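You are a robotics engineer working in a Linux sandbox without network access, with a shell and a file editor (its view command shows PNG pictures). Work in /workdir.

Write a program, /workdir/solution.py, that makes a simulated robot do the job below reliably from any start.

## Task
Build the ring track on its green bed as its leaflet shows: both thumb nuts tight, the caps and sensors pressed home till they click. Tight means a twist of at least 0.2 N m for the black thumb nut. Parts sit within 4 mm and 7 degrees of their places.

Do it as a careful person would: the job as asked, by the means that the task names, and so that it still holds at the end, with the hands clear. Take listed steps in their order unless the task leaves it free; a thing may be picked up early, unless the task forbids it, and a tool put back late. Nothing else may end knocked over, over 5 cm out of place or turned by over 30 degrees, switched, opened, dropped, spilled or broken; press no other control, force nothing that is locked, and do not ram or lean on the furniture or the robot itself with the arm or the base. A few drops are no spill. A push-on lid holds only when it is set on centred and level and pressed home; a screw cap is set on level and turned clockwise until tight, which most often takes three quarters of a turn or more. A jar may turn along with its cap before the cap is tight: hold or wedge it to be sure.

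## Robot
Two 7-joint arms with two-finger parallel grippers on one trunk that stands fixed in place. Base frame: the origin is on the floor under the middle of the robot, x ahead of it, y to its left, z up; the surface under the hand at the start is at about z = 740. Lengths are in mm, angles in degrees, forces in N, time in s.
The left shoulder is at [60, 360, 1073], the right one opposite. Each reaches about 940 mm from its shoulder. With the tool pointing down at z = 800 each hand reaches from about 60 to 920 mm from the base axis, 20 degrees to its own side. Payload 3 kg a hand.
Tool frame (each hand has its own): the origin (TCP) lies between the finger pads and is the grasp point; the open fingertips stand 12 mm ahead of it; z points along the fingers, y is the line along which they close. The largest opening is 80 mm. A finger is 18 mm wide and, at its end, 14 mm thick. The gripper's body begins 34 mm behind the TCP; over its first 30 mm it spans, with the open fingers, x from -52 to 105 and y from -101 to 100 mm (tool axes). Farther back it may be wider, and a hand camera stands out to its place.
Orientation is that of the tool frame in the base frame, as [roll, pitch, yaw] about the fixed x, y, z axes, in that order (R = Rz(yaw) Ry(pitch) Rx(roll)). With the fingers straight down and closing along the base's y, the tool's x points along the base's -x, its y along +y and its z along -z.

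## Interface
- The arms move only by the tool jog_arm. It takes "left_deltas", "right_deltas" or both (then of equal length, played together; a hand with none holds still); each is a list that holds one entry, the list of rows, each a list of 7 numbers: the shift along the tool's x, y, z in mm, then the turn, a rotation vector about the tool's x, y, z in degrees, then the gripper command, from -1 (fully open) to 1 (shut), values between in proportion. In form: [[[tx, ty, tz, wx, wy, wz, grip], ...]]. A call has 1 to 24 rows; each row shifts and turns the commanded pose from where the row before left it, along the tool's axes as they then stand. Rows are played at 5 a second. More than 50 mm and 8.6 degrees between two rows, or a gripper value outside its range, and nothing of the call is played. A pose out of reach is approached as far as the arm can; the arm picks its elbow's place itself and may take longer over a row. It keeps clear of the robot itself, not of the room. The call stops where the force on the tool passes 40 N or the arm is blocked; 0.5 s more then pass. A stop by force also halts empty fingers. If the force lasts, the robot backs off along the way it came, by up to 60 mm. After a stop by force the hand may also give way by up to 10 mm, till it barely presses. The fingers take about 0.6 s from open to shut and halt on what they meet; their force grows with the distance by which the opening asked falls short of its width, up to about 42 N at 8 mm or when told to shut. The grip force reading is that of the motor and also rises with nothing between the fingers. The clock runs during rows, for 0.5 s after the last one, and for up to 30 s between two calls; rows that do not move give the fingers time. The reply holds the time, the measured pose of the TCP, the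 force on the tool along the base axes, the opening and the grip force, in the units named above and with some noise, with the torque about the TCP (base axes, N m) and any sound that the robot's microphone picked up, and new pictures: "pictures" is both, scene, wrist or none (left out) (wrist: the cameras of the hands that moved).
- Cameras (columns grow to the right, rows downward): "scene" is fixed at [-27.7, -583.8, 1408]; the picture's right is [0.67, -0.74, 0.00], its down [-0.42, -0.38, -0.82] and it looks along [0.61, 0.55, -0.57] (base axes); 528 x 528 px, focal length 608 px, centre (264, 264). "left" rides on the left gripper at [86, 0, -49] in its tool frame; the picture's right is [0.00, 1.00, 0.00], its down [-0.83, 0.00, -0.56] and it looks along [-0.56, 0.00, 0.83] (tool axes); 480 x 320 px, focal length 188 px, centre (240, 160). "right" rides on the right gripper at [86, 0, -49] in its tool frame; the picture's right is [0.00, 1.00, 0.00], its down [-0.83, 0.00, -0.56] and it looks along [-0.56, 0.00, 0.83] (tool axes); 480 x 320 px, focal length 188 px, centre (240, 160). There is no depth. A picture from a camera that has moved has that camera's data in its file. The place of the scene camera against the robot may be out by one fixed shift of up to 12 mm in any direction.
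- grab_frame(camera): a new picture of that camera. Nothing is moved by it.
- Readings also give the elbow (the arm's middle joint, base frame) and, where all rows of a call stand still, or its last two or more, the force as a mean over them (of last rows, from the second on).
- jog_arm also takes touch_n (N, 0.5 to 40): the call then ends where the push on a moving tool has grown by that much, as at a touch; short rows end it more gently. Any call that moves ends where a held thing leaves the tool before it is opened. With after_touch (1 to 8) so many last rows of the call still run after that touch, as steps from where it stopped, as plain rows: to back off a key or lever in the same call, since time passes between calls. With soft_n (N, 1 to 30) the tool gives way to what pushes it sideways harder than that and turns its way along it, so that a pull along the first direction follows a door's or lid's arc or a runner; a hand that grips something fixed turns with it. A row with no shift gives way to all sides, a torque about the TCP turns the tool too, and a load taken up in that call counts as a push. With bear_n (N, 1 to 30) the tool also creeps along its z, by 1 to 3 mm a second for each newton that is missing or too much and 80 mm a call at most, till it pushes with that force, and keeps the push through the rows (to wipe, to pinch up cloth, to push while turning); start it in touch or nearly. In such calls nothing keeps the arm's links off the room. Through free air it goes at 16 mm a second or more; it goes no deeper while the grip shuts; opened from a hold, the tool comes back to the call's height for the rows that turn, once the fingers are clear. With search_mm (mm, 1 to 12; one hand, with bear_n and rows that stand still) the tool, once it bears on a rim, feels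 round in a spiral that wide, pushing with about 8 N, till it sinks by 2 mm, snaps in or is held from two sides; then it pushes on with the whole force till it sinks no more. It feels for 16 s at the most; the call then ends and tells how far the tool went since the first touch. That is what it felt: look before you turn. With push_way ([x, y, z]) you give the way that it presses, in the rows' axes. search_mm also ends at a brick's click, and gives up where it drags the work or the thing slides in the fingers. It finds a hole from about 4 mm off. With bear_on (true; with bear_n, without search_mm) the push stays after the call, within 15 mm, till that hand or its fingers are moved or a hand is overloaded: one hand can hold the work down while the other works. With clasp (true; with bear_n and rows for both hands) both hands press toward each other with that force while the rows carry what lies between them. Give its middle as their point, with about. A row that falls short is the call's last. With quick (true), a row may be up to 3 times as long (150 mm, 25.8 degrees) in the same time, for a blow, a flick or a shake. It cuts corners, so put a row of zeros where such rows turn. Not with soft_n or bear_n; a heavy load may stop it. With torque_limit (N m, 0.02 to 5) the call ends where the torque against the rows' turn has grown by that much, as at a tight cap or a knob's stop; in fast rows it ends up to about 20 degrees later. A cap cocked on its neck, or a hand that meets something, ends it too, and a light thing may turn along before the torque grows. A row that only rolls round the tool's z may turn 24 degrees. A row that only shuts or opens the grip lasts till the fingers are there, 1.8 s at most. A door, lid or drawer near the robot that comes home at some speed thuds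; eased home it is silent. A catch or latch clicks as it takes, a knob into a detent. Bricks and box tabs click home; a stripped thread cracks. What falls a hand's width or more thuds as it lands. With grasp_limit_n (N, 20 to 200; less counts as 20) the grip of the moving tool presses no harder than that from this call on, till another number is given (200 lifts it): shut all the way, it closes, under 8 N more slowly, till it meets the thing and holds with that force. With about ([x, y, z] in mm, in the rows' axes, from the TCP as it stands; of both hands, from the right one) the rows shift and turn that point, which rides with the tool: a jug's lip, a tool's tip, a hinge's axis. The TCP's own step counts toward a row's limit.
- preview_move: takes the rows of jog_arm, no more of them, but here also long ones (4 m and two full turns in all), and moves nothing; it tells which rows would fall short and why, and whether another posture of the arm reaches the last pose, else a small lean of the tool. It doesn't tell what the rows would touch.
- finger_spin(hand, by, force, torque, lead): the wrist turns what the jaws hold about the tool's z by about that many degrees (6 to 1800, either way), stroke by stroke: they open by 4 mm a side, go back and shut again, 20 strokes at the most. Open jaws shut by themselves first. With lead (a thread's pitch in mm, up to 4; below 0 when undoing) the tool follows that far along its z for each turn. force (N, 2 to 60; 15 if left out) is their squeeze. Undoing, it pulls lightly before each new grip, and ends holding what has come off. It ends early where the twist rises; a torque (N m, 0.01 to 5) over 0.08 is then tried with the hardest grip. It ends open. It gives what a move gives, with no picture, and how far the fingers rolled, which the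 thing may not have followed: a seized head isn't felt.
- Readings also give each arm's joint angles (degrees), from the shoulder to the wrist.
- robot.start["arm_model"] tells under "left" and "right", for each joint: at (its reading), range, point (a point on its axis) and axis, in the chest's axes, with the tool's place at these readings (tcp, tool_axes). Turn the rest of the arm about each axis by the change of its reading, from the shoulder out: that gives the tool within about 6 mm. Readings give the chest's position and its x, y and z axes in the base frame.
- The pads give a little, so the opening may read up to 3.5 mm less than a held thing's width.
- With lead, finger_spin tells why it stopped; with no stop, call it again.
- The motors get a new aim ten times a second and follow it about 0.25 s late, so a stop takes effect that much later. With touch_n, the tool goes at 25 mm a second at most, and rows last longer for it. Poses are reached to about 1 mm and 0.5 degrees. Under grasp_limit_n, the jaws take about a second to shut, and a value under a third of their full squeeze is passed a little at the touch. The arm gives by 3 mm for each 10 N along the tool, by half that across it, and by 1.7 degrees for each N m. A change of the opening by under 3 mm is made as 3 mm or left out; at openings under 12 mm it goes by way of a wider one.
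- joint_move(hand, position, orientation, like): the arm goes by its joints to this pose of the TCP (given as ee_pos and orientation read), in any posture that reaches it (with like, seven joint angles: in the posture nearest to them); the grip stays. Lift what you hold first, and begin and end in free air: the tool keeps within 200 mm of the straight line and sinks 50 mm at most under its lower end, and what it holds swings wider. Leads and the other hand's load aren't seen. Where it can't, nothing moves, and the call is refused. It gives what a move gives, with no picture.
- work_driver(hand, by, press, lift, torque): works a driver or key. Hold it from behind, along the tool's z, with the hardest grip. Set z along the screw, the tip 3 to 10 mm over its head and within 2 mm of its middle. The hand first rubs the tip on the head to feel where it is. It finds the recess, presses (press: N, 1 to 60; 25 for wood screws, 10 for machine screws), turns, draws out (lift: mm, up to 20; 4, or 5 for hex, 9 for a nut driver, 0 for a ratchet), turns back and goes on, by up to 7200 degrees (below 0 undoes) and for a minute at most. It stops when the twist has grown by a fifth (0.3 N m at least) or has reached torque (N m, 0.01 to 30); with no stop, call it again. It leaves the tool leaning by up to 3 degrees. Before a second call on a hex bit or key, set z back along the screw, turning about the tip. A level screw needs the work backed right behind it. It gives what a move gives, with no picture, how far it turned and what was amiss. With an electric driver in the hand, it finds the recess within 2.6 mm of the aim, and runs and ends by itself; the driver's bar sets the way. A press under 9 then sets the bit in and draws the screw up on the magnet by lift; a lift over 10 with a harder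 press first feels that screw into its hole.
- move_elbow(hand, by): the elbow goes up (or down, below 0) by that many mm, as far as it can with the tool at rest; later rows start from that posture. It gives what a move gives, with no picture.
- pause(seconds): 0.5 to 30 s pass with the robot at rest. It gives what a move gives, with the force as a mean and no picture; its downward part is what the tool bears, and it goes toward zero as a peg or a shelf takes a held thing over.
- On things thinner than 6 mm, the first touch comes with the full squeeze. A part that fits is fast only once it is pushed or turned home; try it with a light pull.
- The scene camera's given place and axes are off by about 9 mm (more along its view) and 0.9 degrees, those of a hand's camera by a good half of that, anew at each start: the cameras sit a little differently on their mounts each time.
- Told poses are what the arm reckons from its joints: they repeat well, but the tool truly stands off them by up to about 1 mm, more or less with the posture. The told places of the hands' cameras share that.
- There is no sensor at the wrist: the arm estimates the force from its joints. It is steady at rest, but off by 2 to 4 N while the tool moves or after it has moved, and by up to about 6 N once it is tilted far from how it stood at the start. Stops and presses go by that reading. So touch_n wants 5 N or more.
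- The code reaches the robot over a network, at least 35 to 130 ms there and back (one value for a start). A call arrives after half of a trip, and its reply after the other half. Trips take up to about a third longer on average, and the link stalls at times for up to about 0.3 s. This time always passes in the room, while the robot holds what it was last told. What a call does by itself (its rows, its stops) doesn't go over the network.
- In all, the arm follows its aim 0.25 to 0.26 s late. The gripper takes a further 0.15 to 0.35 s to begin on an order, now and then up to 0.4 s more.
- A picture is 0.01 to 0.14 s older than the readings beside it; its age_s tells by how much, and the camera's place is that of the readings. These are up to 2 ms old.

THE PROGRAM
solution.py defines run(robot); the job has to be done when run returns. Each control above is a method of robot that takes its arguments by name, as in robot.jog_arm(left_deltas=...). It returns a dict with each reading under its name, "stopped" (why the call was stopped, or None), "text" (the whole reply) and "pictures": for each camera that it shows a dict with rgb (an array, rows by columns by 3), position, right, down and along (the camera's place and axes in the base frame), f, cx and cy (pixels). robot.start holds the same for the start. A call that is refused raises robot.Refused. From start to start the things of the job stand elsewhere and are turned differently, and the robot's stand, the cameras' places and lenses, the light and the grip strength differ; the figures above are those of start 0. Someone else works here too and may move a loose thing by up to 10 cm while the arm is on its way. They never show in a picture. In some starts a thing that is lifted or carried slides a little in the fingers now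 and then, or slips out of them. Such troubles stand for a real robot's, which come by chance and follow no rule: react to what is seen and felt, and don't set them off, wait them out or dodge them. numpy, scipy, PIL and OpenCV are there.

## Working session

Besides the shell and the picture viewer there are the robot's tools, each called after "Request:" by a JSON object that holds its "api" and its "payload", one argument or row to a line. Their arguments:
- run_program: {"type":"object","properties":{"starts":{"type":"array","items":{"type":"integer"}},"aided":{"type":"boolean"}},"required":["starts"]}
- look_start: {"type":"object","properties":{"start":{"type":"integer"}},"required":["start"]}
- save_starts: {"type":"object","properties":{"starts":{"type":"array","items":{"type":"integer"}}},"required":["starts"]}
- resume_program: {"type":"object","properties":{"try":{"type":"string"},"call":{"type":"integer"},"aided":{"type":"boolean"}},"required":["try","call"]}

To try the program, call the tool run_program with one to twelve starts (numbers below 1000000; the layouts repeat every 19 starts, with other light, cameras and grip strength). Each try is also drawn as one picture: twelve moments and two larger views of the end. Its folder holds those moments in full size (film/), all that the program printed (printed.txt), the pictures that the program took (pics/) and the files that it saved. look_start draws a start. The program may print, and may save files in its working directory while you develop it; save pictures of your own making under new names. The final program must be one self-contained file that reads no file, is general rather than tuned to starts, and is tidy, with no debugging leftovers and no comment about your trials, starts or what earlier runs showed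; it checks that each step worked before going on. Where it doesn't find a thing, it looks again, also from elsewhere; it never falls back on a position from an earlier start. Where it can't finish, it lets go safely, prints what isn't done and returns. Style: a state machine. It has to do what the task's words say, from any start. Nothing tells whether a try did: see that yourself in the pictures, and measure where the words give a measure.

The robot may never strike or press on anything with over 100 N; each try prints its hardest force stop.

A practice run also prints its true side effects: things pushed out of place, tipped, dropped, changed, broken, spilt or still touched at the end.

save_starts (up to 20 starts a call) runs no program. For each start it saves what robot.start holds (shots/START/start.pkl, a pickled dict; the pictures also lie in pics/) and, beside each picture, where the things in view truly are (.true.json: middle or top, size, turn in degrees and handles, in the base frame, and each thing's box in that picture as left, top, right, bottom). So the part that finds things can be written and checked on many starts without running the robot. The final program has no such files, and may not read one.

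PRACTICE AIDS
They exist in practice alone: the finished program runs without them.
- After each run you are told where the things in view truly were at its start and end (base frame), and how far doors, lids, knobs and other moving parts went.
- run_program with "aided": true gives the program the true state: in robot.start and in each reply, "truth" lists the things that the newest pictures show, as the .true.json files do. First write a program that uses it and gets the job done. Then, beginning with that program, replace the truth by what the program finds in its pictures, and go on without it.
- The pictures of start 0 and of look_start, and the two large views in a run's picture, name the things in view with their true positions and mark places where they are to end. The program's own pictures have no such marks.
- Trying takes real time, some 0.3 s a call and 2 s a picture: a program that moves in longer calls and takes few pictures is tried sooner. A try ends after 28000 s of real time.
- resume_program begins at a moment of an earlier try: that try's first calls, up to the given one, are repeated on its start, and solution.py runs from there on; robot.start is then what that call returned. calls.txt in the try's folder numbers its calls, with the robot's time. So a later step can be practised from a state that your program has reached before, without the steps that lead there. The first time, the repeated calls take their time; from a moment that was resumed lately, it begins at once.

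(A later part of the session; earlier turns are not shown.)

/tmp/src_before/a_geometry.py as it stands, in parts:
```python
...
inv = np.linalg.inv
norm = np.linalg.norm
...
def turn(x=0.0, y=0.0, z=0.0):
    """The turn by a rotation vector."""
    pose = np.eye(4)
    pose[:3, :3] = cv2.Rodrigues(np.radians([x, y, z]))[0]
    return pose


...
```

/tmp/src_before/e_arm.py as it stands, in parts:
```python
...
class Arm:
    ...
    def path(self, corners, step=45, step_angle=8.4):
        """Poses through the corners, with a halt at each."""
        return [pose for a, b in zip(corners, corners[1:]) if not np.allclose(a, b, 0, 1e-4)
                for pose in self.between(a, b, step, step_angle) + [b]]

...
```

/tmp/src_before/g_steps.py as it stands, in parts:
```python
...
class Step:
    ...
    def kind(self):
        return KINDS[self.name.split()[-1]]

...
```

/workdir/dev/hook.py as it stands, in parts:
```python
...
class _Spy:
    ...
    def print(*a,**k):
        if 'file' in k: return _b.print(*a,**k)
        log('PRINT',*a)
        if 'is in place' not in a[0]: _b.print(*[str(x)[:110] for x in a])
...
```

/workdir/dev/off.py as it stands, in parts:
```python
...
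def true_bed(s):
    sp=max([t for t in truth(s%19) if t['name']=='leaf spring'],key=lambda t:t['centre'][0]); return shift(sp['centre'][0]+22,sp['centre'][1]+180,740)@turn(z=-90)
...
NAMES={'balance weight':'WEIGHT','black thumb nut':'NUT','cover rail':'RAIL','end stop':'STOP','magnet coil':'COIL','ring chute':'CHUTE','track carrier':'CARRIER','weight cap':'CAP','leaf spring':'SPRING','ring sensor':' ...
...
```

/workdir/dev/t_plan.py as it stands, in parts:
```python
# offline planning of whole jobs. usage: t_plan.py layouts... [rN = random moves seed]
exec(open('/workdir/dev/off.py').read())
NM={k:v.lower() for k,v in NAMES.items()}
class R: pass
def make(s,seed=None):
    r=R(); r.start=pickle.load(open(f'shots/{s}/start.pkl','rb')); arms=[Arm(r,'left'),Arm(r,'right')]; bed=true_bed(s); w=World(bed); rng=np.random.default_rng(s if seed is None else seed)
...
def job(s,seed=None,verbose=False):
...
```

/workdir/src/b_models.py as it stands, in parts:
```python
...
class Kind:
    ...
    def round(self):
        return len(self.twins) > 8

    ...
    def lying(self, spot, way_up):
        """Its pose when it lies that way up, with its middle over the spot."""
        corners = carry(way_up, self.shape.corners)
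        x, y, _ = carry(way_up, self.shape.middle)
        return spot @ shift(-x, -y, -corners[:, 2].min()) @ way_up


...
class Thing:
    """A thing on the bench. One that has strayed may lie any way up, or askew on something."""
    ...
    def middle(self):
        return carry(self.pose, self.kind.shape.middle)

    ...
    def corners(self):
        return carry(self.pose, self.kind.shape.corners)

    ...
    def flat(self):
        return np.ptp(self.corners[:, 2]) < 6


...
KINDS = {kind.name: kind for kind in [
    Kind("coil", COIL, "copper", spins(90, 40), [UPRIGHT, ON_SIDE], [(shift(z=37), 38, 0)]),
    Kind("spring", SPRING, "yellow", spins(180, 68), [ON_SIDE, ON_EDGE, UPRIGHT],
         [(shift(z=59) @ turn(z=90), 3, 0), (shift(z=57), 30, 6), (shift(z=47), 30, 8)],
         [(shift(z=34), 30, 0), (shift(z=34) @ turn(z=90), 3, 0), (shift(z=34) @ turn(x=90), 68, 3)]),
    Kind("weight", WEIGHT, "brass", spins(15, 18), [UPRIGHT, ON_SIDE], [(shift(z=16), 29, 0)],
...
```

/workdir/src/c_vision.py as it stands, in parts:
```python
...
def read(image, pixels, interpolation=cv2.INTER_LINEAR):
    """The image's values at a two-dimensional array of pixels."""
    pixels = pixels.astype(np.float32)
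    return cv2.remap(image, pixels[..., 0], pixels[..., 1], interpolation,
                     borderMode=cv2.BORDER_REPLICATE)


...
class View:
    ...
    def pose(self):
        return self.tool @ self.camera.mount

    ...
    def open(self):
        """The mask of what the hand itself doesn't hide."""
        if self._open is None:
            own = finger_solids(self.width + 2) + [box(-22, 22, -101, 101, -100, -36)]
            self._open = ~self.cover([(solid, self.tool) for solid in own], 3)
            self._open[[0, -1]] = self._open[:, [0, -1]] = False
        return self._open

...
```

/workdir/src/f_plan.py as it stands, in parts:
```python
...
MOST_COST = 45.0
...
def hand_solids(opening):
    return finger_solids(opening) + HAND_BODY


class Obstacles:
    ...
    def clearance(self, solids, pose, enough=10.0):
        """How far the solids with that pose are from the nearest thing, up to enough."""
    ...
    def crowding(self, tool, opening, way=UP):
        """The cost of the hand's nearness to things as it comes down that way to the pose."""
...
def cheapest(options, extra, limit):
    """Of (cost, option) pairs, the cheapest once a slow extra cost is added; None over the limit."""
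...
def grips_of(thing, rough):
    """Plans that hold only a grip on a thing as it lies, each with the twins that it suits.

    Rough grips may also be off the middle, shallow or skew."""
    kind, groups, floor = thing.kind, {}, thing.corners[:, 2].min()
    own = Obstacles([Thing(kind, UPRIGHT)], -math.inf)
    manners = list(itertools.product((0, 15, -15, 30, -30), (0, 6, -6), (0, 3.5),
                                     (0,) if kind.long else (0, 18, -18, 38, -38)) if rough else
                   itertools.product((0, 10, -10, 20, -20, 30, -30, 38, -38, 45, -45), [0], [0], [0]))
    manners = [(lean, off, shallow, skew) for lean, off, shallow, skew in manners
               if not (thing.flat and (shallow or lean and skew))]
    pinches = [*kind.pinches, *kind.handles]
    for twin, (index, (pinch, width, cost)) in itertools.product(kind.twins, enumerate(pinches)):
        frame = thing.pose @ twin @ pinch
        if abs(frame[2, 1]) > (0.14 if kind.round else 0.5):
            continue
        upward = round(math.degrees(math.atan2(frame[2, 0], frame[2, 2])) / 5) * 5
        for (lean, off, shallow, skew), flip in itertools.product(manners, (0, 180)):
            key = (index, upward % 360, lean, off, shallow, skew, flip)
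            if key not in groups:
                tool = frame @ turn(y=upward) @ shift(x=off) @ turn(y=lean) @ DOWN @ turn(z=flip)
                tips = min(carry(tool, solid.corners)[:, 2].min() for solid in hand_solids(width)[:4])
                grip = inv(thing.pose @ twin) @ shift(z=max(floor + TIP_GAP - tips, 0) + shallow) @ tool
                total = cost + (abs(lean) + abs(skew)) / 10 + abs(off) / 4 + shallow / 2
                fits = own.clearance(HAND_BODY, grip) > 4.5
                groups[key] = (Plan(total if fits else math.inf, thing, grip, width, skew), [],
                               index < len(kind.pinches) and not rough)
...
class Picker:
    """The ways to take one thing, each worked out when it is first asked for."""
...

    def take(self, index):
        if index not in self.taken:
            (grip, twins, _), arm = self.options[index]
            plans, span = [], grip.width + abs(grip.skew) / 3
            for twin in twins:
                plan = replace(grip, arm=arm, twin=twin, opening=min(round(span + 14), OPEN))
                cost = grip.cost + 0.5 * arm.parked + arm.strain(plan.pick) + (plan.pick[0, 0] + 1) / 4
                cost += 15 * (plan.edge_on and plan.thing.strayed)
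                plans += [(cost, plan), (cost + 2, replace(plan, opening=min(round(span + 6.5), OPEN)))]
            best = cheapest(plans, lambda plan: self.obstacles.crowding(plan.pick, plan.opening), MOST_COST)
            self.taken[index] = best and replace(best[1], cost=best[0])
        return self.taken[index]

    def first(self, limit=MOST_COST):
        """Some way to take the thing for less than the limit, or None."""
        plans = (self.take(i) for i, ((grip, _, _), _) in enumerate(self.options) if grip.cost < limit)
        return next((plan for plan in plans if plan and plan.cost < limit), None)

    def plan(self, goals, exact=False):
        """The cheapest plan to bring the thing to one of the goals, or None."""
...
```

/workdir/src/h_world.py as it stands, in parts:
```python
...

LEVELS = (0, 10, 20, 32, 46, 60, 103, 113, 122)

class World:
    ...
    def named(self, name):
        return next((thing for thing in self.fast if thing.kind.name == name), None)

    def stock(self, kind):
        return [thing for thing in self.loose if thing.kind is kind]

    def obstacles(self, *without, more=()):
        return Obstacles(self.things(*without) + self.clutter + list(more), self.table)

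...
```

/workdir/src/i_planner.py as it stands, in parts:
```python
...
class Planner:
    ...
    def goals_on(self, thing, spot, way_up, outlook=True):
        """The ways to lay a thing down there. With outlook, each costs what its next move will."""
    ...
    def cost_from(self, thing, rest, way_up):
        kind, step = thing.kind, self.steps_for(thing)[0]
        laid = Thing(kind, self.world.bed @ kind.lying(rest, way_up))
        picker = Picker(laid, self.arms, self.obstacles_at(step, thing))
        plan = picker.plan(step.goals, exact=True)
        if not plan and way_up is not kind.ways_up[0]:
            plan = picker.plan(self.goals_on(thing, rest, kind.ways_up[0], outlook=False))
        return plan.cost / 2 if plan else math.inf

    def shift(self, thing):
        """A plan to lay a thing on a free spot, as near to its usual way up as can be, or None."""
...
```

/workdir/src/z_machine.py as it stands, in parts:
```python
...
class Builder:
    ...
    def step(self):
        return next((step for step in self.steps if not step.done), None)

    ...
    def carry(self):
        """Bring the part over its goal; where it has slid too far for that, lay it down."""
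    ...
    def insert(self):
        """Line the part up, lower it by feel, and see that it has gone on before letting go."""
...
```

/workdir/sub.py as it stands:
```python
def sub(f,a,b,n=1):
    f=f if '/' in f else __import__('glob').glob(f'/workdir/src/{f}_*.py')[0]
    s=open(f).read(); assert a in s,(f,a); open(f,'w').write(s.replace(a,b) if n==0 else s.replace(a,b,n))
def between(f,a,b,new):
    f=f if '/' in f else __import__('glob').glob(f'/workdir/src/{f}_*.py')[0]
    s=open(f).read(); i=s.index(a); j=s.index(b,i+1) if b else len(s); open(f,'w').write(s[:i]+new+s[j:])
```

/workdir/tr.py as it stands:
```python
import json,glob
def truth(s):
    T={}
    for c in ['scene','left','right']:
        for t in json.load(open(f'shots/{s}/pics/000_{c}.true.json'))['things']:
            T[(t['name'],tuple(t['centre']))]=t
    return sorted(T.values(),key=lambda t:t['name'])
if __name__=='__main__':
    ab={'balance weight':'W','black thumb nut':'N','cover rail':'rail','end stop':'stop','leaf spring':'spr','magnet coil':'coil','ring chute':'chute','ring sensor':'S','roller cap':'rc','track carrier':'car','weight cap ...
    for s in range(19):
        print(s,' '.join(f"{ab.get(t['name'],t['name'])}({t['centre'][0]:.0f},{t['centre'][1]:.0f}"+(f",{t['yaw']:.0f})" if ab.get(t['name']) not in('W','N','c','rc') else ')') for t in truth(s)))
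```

```bash
cd /workdir && cat > /tmp/e.py <<'E'
import sys,re; sys.path.insert(0,'/workdir')
from sub import *
sub('b',"return np.ptp(self.corners[:, 2]) < 6","return self.kind.plate and abs(self.pose[2, 0]) > 0.985")
sub('f','''    manners = [(lean, off, shallow, skew) for lean, off, shallow, skew in manners
               if not (thing.flat and (shallow or lean and skew))]
''','')
sub('f','''            key = (index, upward % 360''','''            mid_across = abs(pinch[2, 3] - kind.shape.middle[2]) < 1 and width < kind.shape.radius
            if kind.plate and (shallow or skew and (lean or not mid_across)):
                continue
            key = (index, upward % 360''')
sub('f','''    Rough grips may also be off the middle, shallow or skew."""''','''    Rough grips may also be off the middle, shallow or skew, but for those that a plate would
    slide out of."""''')
sub('f','''            best = cheapest(plans, lambda plan: self.obstacles.crowding(plan.pick, plan.opening), MOST_COST)
''','''            best = cheapest(plans, self.crowding, MOST_COST)
''')
sub('f','''    def take(self, index):''','''    def crowding(self, plan):
        jams = plan.skew and self.obstacles.clearance(hand_solids(round(plan.width)), plan.pick, 1) < 0
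        return math.inf if jams else self.obstacles.crowding(plan.pick, plan.opening)

    def take(self, index):''')
sub('h','LEVELS = (0, 10, 20,','LEVELS = (0, 10, 21,')
E
python /tmp/e.py; ./bd drop=0.6 kinds=chute,rail,carrier,nut,stop,sensor; sed -n '30,60p' dev/t_plan.py; python dev/t_plan.py 0 1 2 3 4 5 6 7 8 9 > /tmp/p1.txt & python dev/t_plan.py 10 11 12 13 14 15 16 17 18 > /tmp/p2.txt; wait; cat /tmp/p1.txt /tmp/p2.txt | cut -c1-200
```

```text
2229 lines
        for i in range(12):
            t1=time.time(); room=P.make_room(st); direct=not room and P.place(st); p=room or direct or P.prepare(st)
            if not p: out.append(f'STUCK {st.name} '+' '.join(uv(t.middle)+f't{angle_between(t.pose[:3,2],UP):.0f} h{heading(t.pose[:3,2] if t.pose[2,2]<.9 else t.pose[:3,0]):.0f}' for t in w.stock(st.kind))+f' {time.time()-t1:.0f}s'); direct=True; th=w.stock(st.kind)[0]
            else:
                th=p.thing; a=p.arm; r1=w.obstacles().route(a,a.aim,shift(z=75)@p.pick,hand_solids(p.opening)); r2=w.obstacles(th).route(a,shift(z=35)@p.pick,p.place(st.travel+20 if direct else 30),p.loaded_hand)
                if not(r1 and r2): out.append(f'noroute{1 if not r1 else 2} {th.kind.name}{uv(th.middle)}'); a.out_of_reach.append(p.pick if not r1 else p.place()); continue
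                if verbose or not direct or p.cost>20: out.append(f"{'room' if room else 'place' if direct else 'prep'}:{th.kind.name}{uv(th.middle)}t{angle_between(th.pose[:3,2],UP):.0f} c{p.cost:.0f} L{norm(lean_of(p.pick)):.0f}/{norm(lean_of(p.place())):.0f} {time.time()-t1:.0f}s")
            if direct: w.loose.remove(th); w.fast.append(Thing(st.kind,w.bed@st.place)); st.done=True; break
            k=th.kind; wu=min(k.ways_up,key=lambda u:k.tilt_between(u,p.goal)); g=p.goal; best=min(((wu@tw)[2,:3] for tw in k.twins),key=lambda u:angle_between(u,g[2,:3])); up=g[:3,:3]@best
            Rr=turn(*unit(np.cross(up,UP))*angle_between(up,UP))@g; Rr[:3,3]=0; m=carry(g,k.shape.middle); w.loose.remove(th); w.loose.append(Thing(k,w.bed@k.lying(shift(*m[:2]),Rr)))
        else: out.append('LOOP '+st.name); th=w.stock(st.kind)[0]; w.loose.remove(th); w.fast.append(Thing(st.kind,w.bed@st.place)); st.done=True
        for a in arms: a.out_of_reach=[]
    print(s,seed or '',f'{time.time()-t0:.0f}s',' | '.join(out),flush=True)
if __name__=='__main__':
    for a in sys.argv[1:]: job(*map(int,a.split(':')))
0  23s room:sensor[-49, 64]t90 c13 L0/0 18s | prep:carrier[-75, 113]t0 c6 L0/0 1s
1  36s room:carrier[-140, 21]t0 c5 L0/0 10s | room:sensor[-105, -44]t90 c14 L0/0 19s
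2  6s 
3  10s prep:nut[132, 114]t0 c7 L10/10 1s | prep:sensor[-61, 98]t90 c11 L10/10 4s
4  16s room:nut[52, 75]t0 c4 L0/0 1s | room:nut[142, 46]t0 c8 L0/0 1s | prep:sensor[5, -133]t90 c9 L0/0 5s | prep:sensor[-4, 79]t90 c12 L0/0 4s
5  17s room:sensor[149, 123]t90 c16 L30/30 6s | prep:sensor[201, 120]t90 c13 L0/0 5s
6  10s prep:sensor[-68, -85]t90 c12 L10/10 4s
7  5s 
8  7s prep:carrier[-24, 100]t0 c6 L0/0 2s
9  13s room:stop[116, -60]t0 c6 L15/15 4s | prep:sensor[-92, 116]t90 c16 L10/10 4s
10  7s 
11  11s prep:nut[132, -50]t0 c7 L20/20 1s | place:sensor[379, 5]t90 c21 L30/60 0s | prep:sensor[153, 139]t90 c11 L10/10 4s
12  6s prep:nut[137, 76]t0 c10 L10/10 1s
13  14s room:stop[90, 70]t0 c4 L0/0 2s | prep:sensor[-148, 92]t90 c10 L0/0 3s | prep:sensor[228, 132]t90 c14 L10/5 4s
14  38s room:cap[-19, 75]t0 c18 L30/30 13s | prep:nut[343, 31]t0 c4 L0/0 1s | prep:stop[223, 62]t0 c5 L0/0 1s | prep:sensor[-136, 96]t90 c15 L10/18 11s | STUCK right sensor [88, 141]t90 h130 9s
15  5s 
16  10s prep:cap[235, 170]t0 c7 L20/20 1s | prep:sensor[155, 122]t90 c14 L20/20 5s
17  6s prep:nut[-80, 107]t0 c5 L10/10 1s
18  11s room:sensor[-132, 30]t90 c13 L0/0 5s | place:sensor[315, -132]t90 c22 L30/60 0s
```

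```bash
cd /workdir && (timeout 550 python dev/t_plan.py $(for s in 0 1 2 3 4 5 6 7 8; do echo $s:$((s+500)); done) > /tmp/p1.txt & timeout 550 python dev/t_plan.py $(for s in 9 10 11 12 13 15 16 17 18; do echo $s:$((s+500)); done) > /tmp/p2.txt; wait); cat /tmp/p1.txt /tmp/p2.txt | wc -l; cat /tmp/p1.txt /tmp/p2.txt | tr '|' '\n' | grep "STUCK\|LOOP\|noroute"; python - <<'E'
exec(open('/workdir/dev/off.py').read())
for s in range(19):
    bed=true_bed(s); lf=[t for t in truth(s) if 'ring track leaflet' in t['name']]
    P=[(carry(inv(bed),t['centre'])[:2].round().astype(int).tolist(),NAMES[t['name']][:4].lower()) for t in truth(s) if t['name'] in NAMES]
    print(s,carry(inv(bed),lf[0]['centre'])[:2].round()-(0,95) if lf else None,[p for p in P if p[0][1]>105])
E
```

```text
18
 STUCK right nut [131, 23]t57 h-15 1s
10 510 49s STUCK right cap [-13, 127]t180 h-164 23s 
0 None [([353, 109], 'sens'), ([-75, 113], 'carr')]
1 None []
2 [  0. 167.] [([336, 207], 'nut')]
3 None [([132, 114], 'nut'), ([309, 115], 'coil')]
4 None [([269, 191], 'coil')]
5 None [([-4, 120], 'weig'), ([149, 123], 'sens'), ([201, 120], 'sens'), ([318, 142], 'cap')]
6 [ -6. 151.] [([265, 217], 'nut'), ([262, 111], 'stop')]
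7 None []
8 None [([370, 108], 'sens')]
9 None [([9, 112], 'weig'), ([180, 115], 'nut'), ([-92, 116], 'sens')]
10 None [([250, 108], 'nut'), ([-46, 122], 'cap')]
11 None [([61, 114], 'weig'), ([248, 134], 'coil'), ([153, 139], 'sens')]
12 None [([143, 130], 'nut'), ([239, 143], 'cap'), ([300, 126], 'cap')]
13 None [([228, 132], 'sens'), ([139, 116], 'cap')]
14 None [([88, 141], 'sens')]
15 None []
16 None [([319, 211], 'weig'), ([284, 154], 'stop'), ([155, 122], 'sens'), ([235, 170], 'cap')]
17 None [([169, 110], 'weig'), ([-80, 107], 'nut'), ([412, 138], 'stop')]
18 None [([329, 121], 'stop')]
```

```bash
cd /workdir && python - <<'E'
s=open('dev/t_plan.py').read()
if 'ONSTUCK' not in s:
    s=s.replace("            if not p: out.append(","            if not p: ONSTUCK(w,arms,P,st)\n            if not p: out.append(").replace("class R: pass","class R: pass\nONSTUCK=lambda *a:None")
    open('dev/t_plan.py','w').write(s)
E
cat > /tmp/a.py <<'E'
__name__='x'
exec(open('/workdir/dev/t_plan.py').read())
def ONSTUCK(w,arms,P,st):
    for th in w.stock(st.kind):
        print(st.name,carry(inv(w.bed),th.middle),'leaflet',carry(inv(w.bed),w.named('leaflet').pose[:3,3]),'bed',w.bed[:3,3],[(t.kind.name,carry(inv(w.bed),t.middle).round()) for t in w.loose if norm(t.middle-th.middle)<100 and t is not th])
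        for rough in (0,1):
            for nm,ob in (('all',w.obstacles(th)),('bare',w.obstacles(*w.loose))):
                pk=Picker(th,arms,ob,rough); c=sorted(round(p.cost) for p in (pk.take(i) for i in range(len(pk.options))) if p)
                print('  rough',rough,nm,len(pk.options),c[:8])
for a in sys.argv[1:]: job(*map(int,a.split(':')))
E
grep -h STUCK /tmp/p1.txt | cut -c1-10; (python /tmp/a.py 10:510 > /tmp/o1.txt & python /tmp/a.py 14 $(grep -h STUCK /tmp/p1.txt | awk '{print $1":"$2}') > /tmp/o2.txt; wait); cat /tmp/o1.txt /tmp/o2.txt | cut -c1-250
```

```text
7 507 20s 
right cap [-12.91 126.65   6.3 ] leaflet [  0. 160.   0.] bed [494.  40. 740.] []
  rough 0 all 44 [1, 1, 1, 1, 4, 4, 4, 4]
  rough 0 bare 44 [1, 1, 1, 1, 4, 4, 4, 4]
  rough 1 all 600 [1, 1, 1, 1, 2, 2, 2, 2]
  rough 1 bare 600 [1, 1, 1, 1, 2, 2, 2, 2]
10 510 68s STUCK right cap [-13, 127]t180 h-164 43s | prep:carrier[-172, -70]t134 c18 L9/35 0s | prep:carrier[-160, -90]t90 c18 L45/45 0s | prep:sensor[135, -80]t90 c17 L15/15 18s
right sensor [ 88. 141.   8.] leaflet [ -0. 160.   0.] bed [744. -10. 740.] []
  rough 0 all 1320 []
  rough 0 bare 1320 []
  rough 1 all 18000 []
  rough 1 bare 18000 []
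14  47s room:cap[-19, 75]t0 c18 L30/30 13s | prep:nut[343, 31]t0 c4 L0/0 1s | prep:stop[223, 62]t0 c5 L0/0 1s | prep:sensor[-136, 96]t90 c15 L10/18 11s | STUCK right sensor [88, 141]t90 h130 17s
right nut [130.86  23.37  11.06] leaflet [  0. 160.   0.] bed [644. -10. 740.] []
  rough 0 all 88 []
  rough 0 bare 88 []
  rough 1 all 1200 []
  rough 1 bare 1200 []
7 507 19s prep:weight[49, 95]t90 c14 L10/10 6s | prep:weight[-10, -160]t90 c19 L30/45 1s | prep:cap[51, -68]t180 c30 L30/45 4s | prep:cap[0, -150]t90 c23 L30/45 1s | STUCK right nut [131, 23]t57 h-15 2s
```

```bash
cd /workdir && cat > /tmp/e.py <<'E'
import sys,re; sys.path.insert(0,'/workdir')
from sub import *
sub('i','''        plan = picker.plan(step.goals, exact=True)
        if not plan and way_up is not kind.ways_up[0]:
            plan = picker.plan(self.goals_on(thing, rest, kind.ways_up[0], outlook=False))
''','''        plan = picker.plan(step.goals, exact=True)
        for nearer in itertools.takewhile(lambda other: other is not way_up, kind.ways_up):
            plan = plan or picker.plan(self.goals_on(thing, rest, nearer, outlook=False))
''')
E
python /tmp/e.py; cat > /tmp/a.py <<'E'
__name__='x'
exec(open('/workdir/dev/t_plan.py').read())
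for s in map(int,sys.argv[1:]):
  w,arms,steps,drop,rng=make(s); w.loose=[]; k=KINDS['sensor']
  for d in (20,26,34):
    out=[]
    for h in range(0,360,30):
        th=Thing(k,k.lying(w.bed@shift(60,160-d)@turn(z=h),k.ways_up[0])); w.loose=[th]
        p=Picker(th,arms,w.obstacles(th)).first() or Picker(th,arms,w.obstacles(th),True).first()
        out.append(f'{p.cost:3.0f}' if p else '  -')
    print(s,w.bed[:2,3],d,*out,flush=True)
E
(python /tmp/a.py 14 > /tmp/o1.txt & python /tmp/a.py 12 > /tmp/o2.txt; wait); cat /tmp/o1.txt /tmp/o2.txt
```

```text
14 [744. -10.] 20   -   -   -   -   -   -   -   -   -   -   -   -
14 [744. -10.] 26   -   -   -  14  12   -   -   -   -  13  12   -
14 [744. -10.] 34  12  17  13   9  14  13  12  17  14   9  19  14
12 [594.  40.] 20   6  12   9  10   8  13   6  11  12   8  11  12
12 [594.  40.] 26  17  14   8   3  10  15  17  14   8   7   8  15
12 [594.  40.] 34   6   8   6   3   7   7   6   8   5   3   7   9
```

```bash
cd /workdir && ls && wc -l src/*.py && python dev/t_plan.py 10:510 2>&1 | tail -20
```

```text
bd
build.py
dev
lg
pics
resume.txt
runs
sheet.py
shots
show.py
solution.py
src
src_016
src_023
start0
sub.py
tr.py
v
   193 src/a_geometry.py
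   177 src/b_models.py
   295 src/c_vision.py
   254 src/d_finder.py
   173 src/e_arm.py
   237 src/f_plan.py
    56 src/g_steps.py
   127 src/h_world.py
   123 src/i_planner.py
   481 src/z_machine.py
  2116 total
10 510 28s prep:cap[-13, 127]t180 c11 L0/0 2s | prep:cap[290, 10]t180 c35 L45/30 3s | prep:cap[290, 10]t90 c26 L30/45 1s | prep:carrier[-172, -70]t134 c18 L9/35 0s | prep:carrier[-160, -90]t90 c18 L45/45 0s | prep:sensor[135, -80]t90 c17 L15/15 17s
```

```bash
cd /workdir && cat src/a_geometry.py src/b_models.py
```

```text
import collections
import contextlib
import copy
import enum
import functools
import itertools
import math
import operator
import re
from dataclasses import dataclass, replace

import cv2
import numpy as np
from scipy import ndimage
from scipy.spatial.transform import Rotation

# ----------------------------------------------------------------------------------------------
# Poses (4 x 4 matrices, mm and degrees)
# ----------------------------------------------------------------------------------------------

UP = np.array([0.0, 0.0, 1.0])
inv = np.linalg.inv
norm = np.linalg.norm
by_first = operator.itemgetter(0)


def shift(x=0.0, y=0.0, z=0.0):
    pose = np.eye(4)
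    pose[:3, 3] = x, y, z
    return pose


def turn(x=0.0, y=0.0, z=0.0):
    """The turn by a rotation vector."""
    pose = np.eye(4)
    pose[:3, :3] = cv2.Rodrigues(np.radians([x, y, z]))[0]
    return pose


def nudge(six):
    return shift(*six[:3]) @ turn(*six[3:])


def carry(pose, points):
    return np.asarray(points, float) @ pose[:3, :3].T + pose[:3, 3]


def turn_of(pose):
    return Rotation.from_matrix(pose[:3, :3]).as_rotvec(degrees=True)


def heading(vector):
    return math.degrees(math.atan2(vector[1], vector[0]))


def wrap(angle, period=360.0):
    return (angle + period / 2) % period - period / 2


def angle_between(a, b):
    return math.degrees(math.atan2(norm(np.cross(a, b)), np.dot(a, b)))


def unit(vectors):
    return vectors / np.maximum(norm(vectors, axis=-1, keepdims=True), 1e-9)


def gap(a, b):
    """Distance and angle between two poses."""
    return norm(a[:3, 3] - b[:3, 3]), norm(turn_of(inv(a) @ b))


# ----------------------------------------------------------------------------------------------
# Shapes
# ----------------------------------------------------------------------------------------------

class Solid:
    """A convex body between two rings of points. A mark is a flat one: a hole in a face."""

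    def __init__(self, low, high, paint, mark=False):
        self.low, self.high, self.paint, self.mark = low, high, paint, mark
        self.corners = np.vstack([low, high])
        self.middle = self.corners.mean(0)
        cap = np.cross(low[len(low) // 3] - low[0], low[-(len(low) // 3)] - low[0])
        sides = np.cross(np.roll(low, -1, 0) - low, high - low)
        self.normals = unit(np.vstack([sides, -cap, cap]))
        self.offsets = (self.normals * np.vstack([low, low[0], high[0]])).sum(1)

    def moved(self, pose):
        return Solid(carry(pose, self.low), carry(pose, self.high), self.paint, self.mark)

    def edges(self):
        """Each edge as its two ends and the normals of its two faces."""
        count = len(self.low)
        for i in range(count):
            after = (i + 1) % count
            if self.mark:
                yield self.high[i], self.high[after], self.normals[-1], self.normals[-1] * 0.5
                continue
            yield self.high[i], self.high[after], self.normals[i], self.normals[-1]
            yield self.low[i], self.low[after], self.normals[i], self.normals[-2]
            yield self.low[i], self.high[i], self.normals[i], self.normals[(i - 1) % count]

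    def points(self):
        """Points strewn along its edges."""
        return np.vstack([np.linspace(a, b, min(math.ceil(norm(b - a) / 4), 60), endpoint=False)
                          for a, b, _, _ in self.edges()])

    def distance(self, points):
        """A lower bound of the points' distance; below zero inside."""
        return (points @ self.normals.T - self.offsets).max(1)

    def hides(self, eye, points, margin):
        """Whether this body, grown by margin, lies between the eye and each point."""
        outside = self.normals @ eye - self.offsets - margin
        rate = (points - eye) @ self.normals.T
        rate[np.abs(rate) < 1e-9] = 1e-9
        crossing = -outside / rate
        enter = np.where(rate < 0, crossing, 0).max(1)
        leave = np.where(rate > 0, crossing, 1).min(1)
        return enter < leave


def prism(outline, bottom, top, paint, taper=1.0, mark=False):
    outline = np.array(outline, float)
    middle = outline.mean(0)
    upper = middle + (outline - middle) * taper
    level = np.ones(len(outline))
    return Solid(np.c_[outline, bottom * level], np.c_[upper, top * level], paint, mark)


def rectangle(x0, x1, y0, y1, radius=0.0):
    corners = [(x1 - radius, y1 - radius), (x0 + radius, y1 - radius),
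               (x0 + radius, y0 + radius), (x1 - radius, y0 + radius)]
    if not radius:
        return corners
    return [(x + radius * math.cos(a), y + radius * math.sin(a))
            for k, (x, y) in enumerate(corners)
            for a in np.radians(90 * k + np.arange(0, 91, 30))]


def circle(diameter, x=0.0, y=0.0):
    angles = np.radians(np.arange(0, 360, 15))
    return np.c_[x + diameter / 2 * np.cos(angles), y + diameter / 2 * np.sin(angles)]


def box(x0, x1, y0, y1, bottom, top, paint=None, radius=0.0):
    return prism(rectangle(x0, x1, y0, y1, radius), bottom, top, paint)


def block(length, width, bottom, top, paint=None, radius=0.0):
    return box(-length / 2, length / 2, -width / 2, width / 2, bottom, top, paint, radius)


def rod(diameter, bottom, top, paint=None, x=0.0, y=0.0, taper=1.0):
    return prism(circle(diameter, x, y), bottom, top, paint, taper)


def hole(outline, height):
    return prism(outline, height - 0.01, height, "hole", mark=True)


class Shape:
    """Solids that move together, with points strewn along their edges."""

    SPACING = 2.0

    def __init__(self, solids, creases=True):
        self.solids = list(solids)
        self.bodies = [solid for solid in self.solids if not solid.mark]
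        self.corners = np.vstack([solid.corners for solid in self.bodies])
        self.middle = (self.corners.min(0) + self.corners.max(0)) / 2
        self.radius = norm(self.corners - self.middle, axis=1).max()
        rows = []
        for solid in self.solids:
            for a, b, one, other in solid.edges():
                count = math.ceil(norm(b - a) / self.SPACING)
                step = (b - a) / count
                rows += [np.r_[a + (k + 0.5) * step, step, one, other] for k in range(count)]
        self.points, self.steps, self.one, self.other = np.split(np.array(rows), 4, axis=1)
        self.sharp = creases & ((self.one * self.other).sum(1) < 0.75)

    def seen_from(self, eye):
        """Indices of the edge points that show from the eye."""
        sight = eye - self.points
        one, other = (self.one * sight).sum(1) > 0, (self.other * sight).sum(1) > 0
        shown = np.flatnonzero((one ^ other) | (one & other & self.sharp))
        for solid in self.bodies:
            shown = shown[~solid.hides(eye, self.points[shown], -0.1)]
        return shown


# ----------------------------------------------------------------------------------------------
# The kit, as its leaflet shows it. The bed's frame lies on the table under its middle: x along
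# the bed to the right, y toward the leaflet.
# ----------------------------------------------------------------------------------------------

TABLE_Z = 740.0
SLANT = 12.0
SLANT_UP = turn(y=SLANT)[:3, 2]


def socket(x, base, length):
    """A slanted socket for a leaf spring that stands on a face (or hangs from it: length < 0)."""
    mouth = carry(shift(x, 0, base) @ turn(y=SLANT), block(14, 40.6, length - 1, length).high)
    foot = mouth - np.outer((mouth[:, 2] - base) / SLANT_UP[2], SLANT_UP)
    return Solid(foot, mouth, "dark") if length > 0 else Solid(mouth, foot, "dark")


BED = Shape([block(222.8, 62.8, 0, 18, "green", 4), block(14, 14, 18, 74.7, "dark"),
             rod(8, 18, 46, "steel", -94), rod(8, 18, 46, "steel", 94),
             socket(-60.8, 18, 28.8), socket(45.2, 18, 28.8)]
            + [solid for x in (-70, 70) for y in (-39.7, 39.7)
               for solid in (box(x - 10, x + 10, y - 8.3, y + 8.3, 0, 3.3, "green"),
                             rod(9, 3.3, 6.5, "dark", x, y))])
BED_OUTLINE = Shape([solid for solid in BED.solids if solid.paint == "green"], creases=False)
RACK = Shape([block(45, 186, 0, 22, "wood", 2), hole(circle(12, 0, 29), 22),
              hole(circle(12, 0, 72), 22)])
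RACK_SLOTS = [shift(0, y, 6) @ turn(y=tilt) for tilt in (0, 5, -5) for y in (-71, -23)]
COIL = Shape([block(37.6, 37.6, 0, 3, "dark", 2), block(34, 34, 3, 37, "copper", 4),
              block(37.6, 37.6, 37, 40, "dark", 2), hole(rectangle(-7.5, 7.5, -7.5, 7.5), 40)])
SPRING = Shape([Solid(block(1.4, 27, 0, 1).low, block(3, 30, 0, 2.5).high, "yellow"),
                block(3, 30, 2.5, 65.5, "yellow"),
                Solid(block(3, 30, 0, 65.5).high, block(1.4, 27, 0, 68).high, "yellow")])
WEIGHT = Shape([rod(29.2, 0, 18, "brass"), hole(circle(9), 18),
                hole(circle(9), 0).moved(turn(x=180))])
CAP = Shape([rod(17.6, 0, 9, "dark"), rod(17.6, 9, 12.6, "dark", taper=0.84),
             hole(circle(8), 0).moved(turn(x=180))])
CARRIER = Shape([block(139.4, 41.4, 18.3, 27.3, "red"), socket(-53, 18.3, -17.3),
                 socket(53, 18.3, -17.3), box(-17.6, 3.6, -12.5, 12.5, 4.5, 18.3, "dark"),
                 rod(8, 27.3, 54.5, "steel", -36, 10), rod(8, 27.3, 54.5, "steel", 36, 10)])


def through(outline, height):
    """The two mouths of a hole through a plate."""
    mirrored = (np.array(outline) * [1, -1])[::-1]
    return [hole(outline, height), hole(mirrored, 0).moved(turn(x=180))]


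CHUTE = Shape([block(220, 44, 0, 9.6, "grey"), rod(6, 9.6, 20, "steel", 97.5, -12),
               rod(6, 9.6, 20, "steel", 97.5, 12)]
              + through(circle(8.2, -38, 10), 9.6) + through(circle(8.2, 34, 10), 9.6))
RAIL = Shape([block(184.4, 40, 0, 9, "blue", 3)]
             + through(circle(8.2, -28.5, 10), 9) + through(circle(8.2, 43.5, 10), 9)
             + through(circle(11.6, -78.5, -8), 9) + through(circle(11.6, 78.5, -8), 9)
             + through(rectangle(-59.5, 59.5, -12.7, -9), 9))
NUT = Shape([rod(15, 0, 8, "dark"), rod(25.4, 8, 17.5, "dark")] + through(circle(8), 17.5))
STOP = Shape([block(22, 42, 0, 13.8, "white", 2)]
             + through(circle(6, 0, -12), 13.8) + through(circle(6, 0, 12), 13.8))
SENSOR = Shape([rod(11.8, 0, 8, "steel"), rod(16, 8, 28, "orange"), rod(7.7, 28, 33, "dark")])
ROLLER = Shape([rod(23.5, 0, 14, "dark"), hole(circle(10), 14)])
TAPE = Shape([block(19, 640, -2, -1, "yellow")])
LEAFLET = Shape([Solid(box(-210, 210, 0, 190, 0, 1).low, box(-210, 210, 132, 140, 0, 265).high, None)])

# The bench that the bed is bolted to: its free top, and the pillar, the back board and the
# neighbouring workplace that stand round it.
BENCH_LOW, BENCH_HIGH = (-356, -213), (490, 300)
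SURROUNDS = Shape([box(-600, -375, -20, 500, -50, 700), box(-400, 800, 362, 450, 0, 700),
                   box(520, 800, 125, 400, 0, 280), box(570, 800, -225, 125, 0, 70)])


@dataclass(eq=False)
class Kind:
    """A kind of part.

    twins are the moves that leave it as it is, and ways_up the turns with which it can lie, from
    the usual one to the farthest from that. A pinch is a place for the TCP, closing along y, with
    its width and cost; handles are pinches that will do only to move the part aside."""
    name: str
    shape: Shape
    paint: str
    twins: list
    ways_up: list
    pinches: list = ()
    handles: list = ()

    @property
    def long(self):
        return self.shape.radius > 60

    @property
    def plate(self):
        return np.ptp(self.shape.corners[:, 0]) < 6

    @property
    def round(self):
        return len(self.twins) > 8

    def tilt_between(self, a, b):
        """By how much it has to be tipped to get from one pose to the other."""
        return min(angle_between((a @ twin)[2, :3], b[2, :3]) for twin in self.twins)

    def lying(self, spot, way_up):
        """Its pose when it lies that way up, with its middle over the spot."""
        corners = carry(way_up, self.shape.corners)
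        x, y, _ = carry(way_up, self.shape.middle)
        return spot @ shift(-x, -y, -corners[:, 2].min()) @ way_up


@dataclass(eq=False)
class Thing:
    """A thing on the bench. One that has strayed may lie any way up, or askew on something."""
    kind: Kind
    pose: np.ndarray
    strayed: bool = False

    @property
    def middle(self):
        return carry(self.pose, self.kind.shape.middle)

    @property
    def corners(self):
        return carry(self.pose, self.kind.shape.corners)

    @property
    def flat(self):
        return self.kind.plate and abs(self.pose[2, 0]) > 0.985


def bodies_of(things):
    return [(solid, thing.pose) for thing in things for solid in thing.kind.shape.bodies]


def spins(step, height=None):
    """Turns about z; with a height, also those of a part that high when it is turned over."""
    twins = [turn(z=angle) for angle in range(0, 360, step)]
    return twins + ([shift(z=height) @ turn(x=180) @ twin for twin in twins] if height else [])


def pinches_at(distances, height, width):
    """Pinches across a long part, at these distances to either side of its middle."""
    return [(shift(x, 0, height), width, 6 * (x / 100) ** 2 + abs(x) / 50)
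            for x in sorted({side * distance for distance in distances for side in (-1, 1)})]


def fixture(name, shape, paint=None):
    return Kind(name, shape, paint, [UPRIGHT], [UPRIGHT])


UPRIGHT, OVER, ON_SIDE, ON_EDGE = turn(), turn(x=180), turn(y=90), turn(x=90)
KINDS = {kind.name: kind for kind in [
    Kind("coil", COIL, "copper", spins(90, 40), [UPRIGHT, ON_SIDE], [(shift(z=37), 38, 0)]),
    Kind("spring", SPRING, "yellow", spins(180, 68), [ON_SIDE, ON_EDGE, UPRIGHT],
         [(shift(z=59) @ turn(z=90), 3, 0), (shift(z=57), 30, 6), (shift(z=47), 30, 8)],
         [(shift(z=34), 30, 0), (shift(z=34) @ turn(z=90), 3, 0), (shift(z=34) @ turn(x=90), 68, 3)]),
    Kind("weight", WEIGHT, "brass", spins(15, 18), [UPRIGHT, ON_SIDE], [(shift(z=16), 29, 0)],
         [(shift(z=9) @ turn(x=90), 18, 3)]),
    Kind("cap", CAP, "dark", spins(15), [UPRIGHT, ON_SIDE, OVER], [(shift(z=5), 17.5, 0)],
         [(shift(z=6.3) @ turn(x=90), 12.6, 3)]),
    Kind("carrier", CARRIER, "red", [UPRIGHT], [UPRIGHT, ON_EDGE, turn(x=-90), turn(x=134)],
         pinches_at(range(0, 60, 14), 27, 42),
         [(shift(x, 10, 44) @ turn(z=90), 8, 5) for x in (-36, 36)]),
    Kind("chute", CHUTE, "grey", [UPRIGHT], [UPRIGHT],
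         pinches_at(range(0, 61, 15), 5, 44), pinches_at((75, 88, 100), 5, 44)),
    Kind("rail", RAIL, "blue", [UPRIGHT], [UPRIGHT, OVER],
         pinches_at(range(0, 61, 15), 5, 40), pinches_at((72, 83), 5, 40)),
    Kind("nut", NUT, "dark", spins(15), [UPRIGHT, turn(y=57), ON_SIDE, OVER],
         [(shift(z=14), 25.5, 0)], [(shift(z=8.7) @ turn(x=90), 17.5, 3)]),
    Kind("stop", STOP, "white", spins(180, 13.8), [UPRIGHT, ON_SIDE, ON_EDGE],
         [(shift(z=6.9), 42, 0), (shift(z=6.9) @ turn(z=90), 22, 0.5)],
         [(shift(z=6.9) @ turn(x=90), 13.8, 3)]),
    Kind("sensor", SENSOR, "orange", spins(15), [ON_SIDE, UPRIGHT],
         [(shift(z=24), 15.6, 1), (shift(z=18), 15.6, 0)],
         [(shift(z=16.5) @ turn(x=90), 33, 3), (shift(z=10), 15.6, 0)]),
    Kind("roller", ROLLER, "dark", spins(15), [UPRIGHT]),
    fixture("bed", BED, "green"), fixture("rack", RACK, "wood"), fixture("leaflet", LEAFLET),
    fixture("tape", TAPE), fixture("surrounds", SURROUNDS)]}
```

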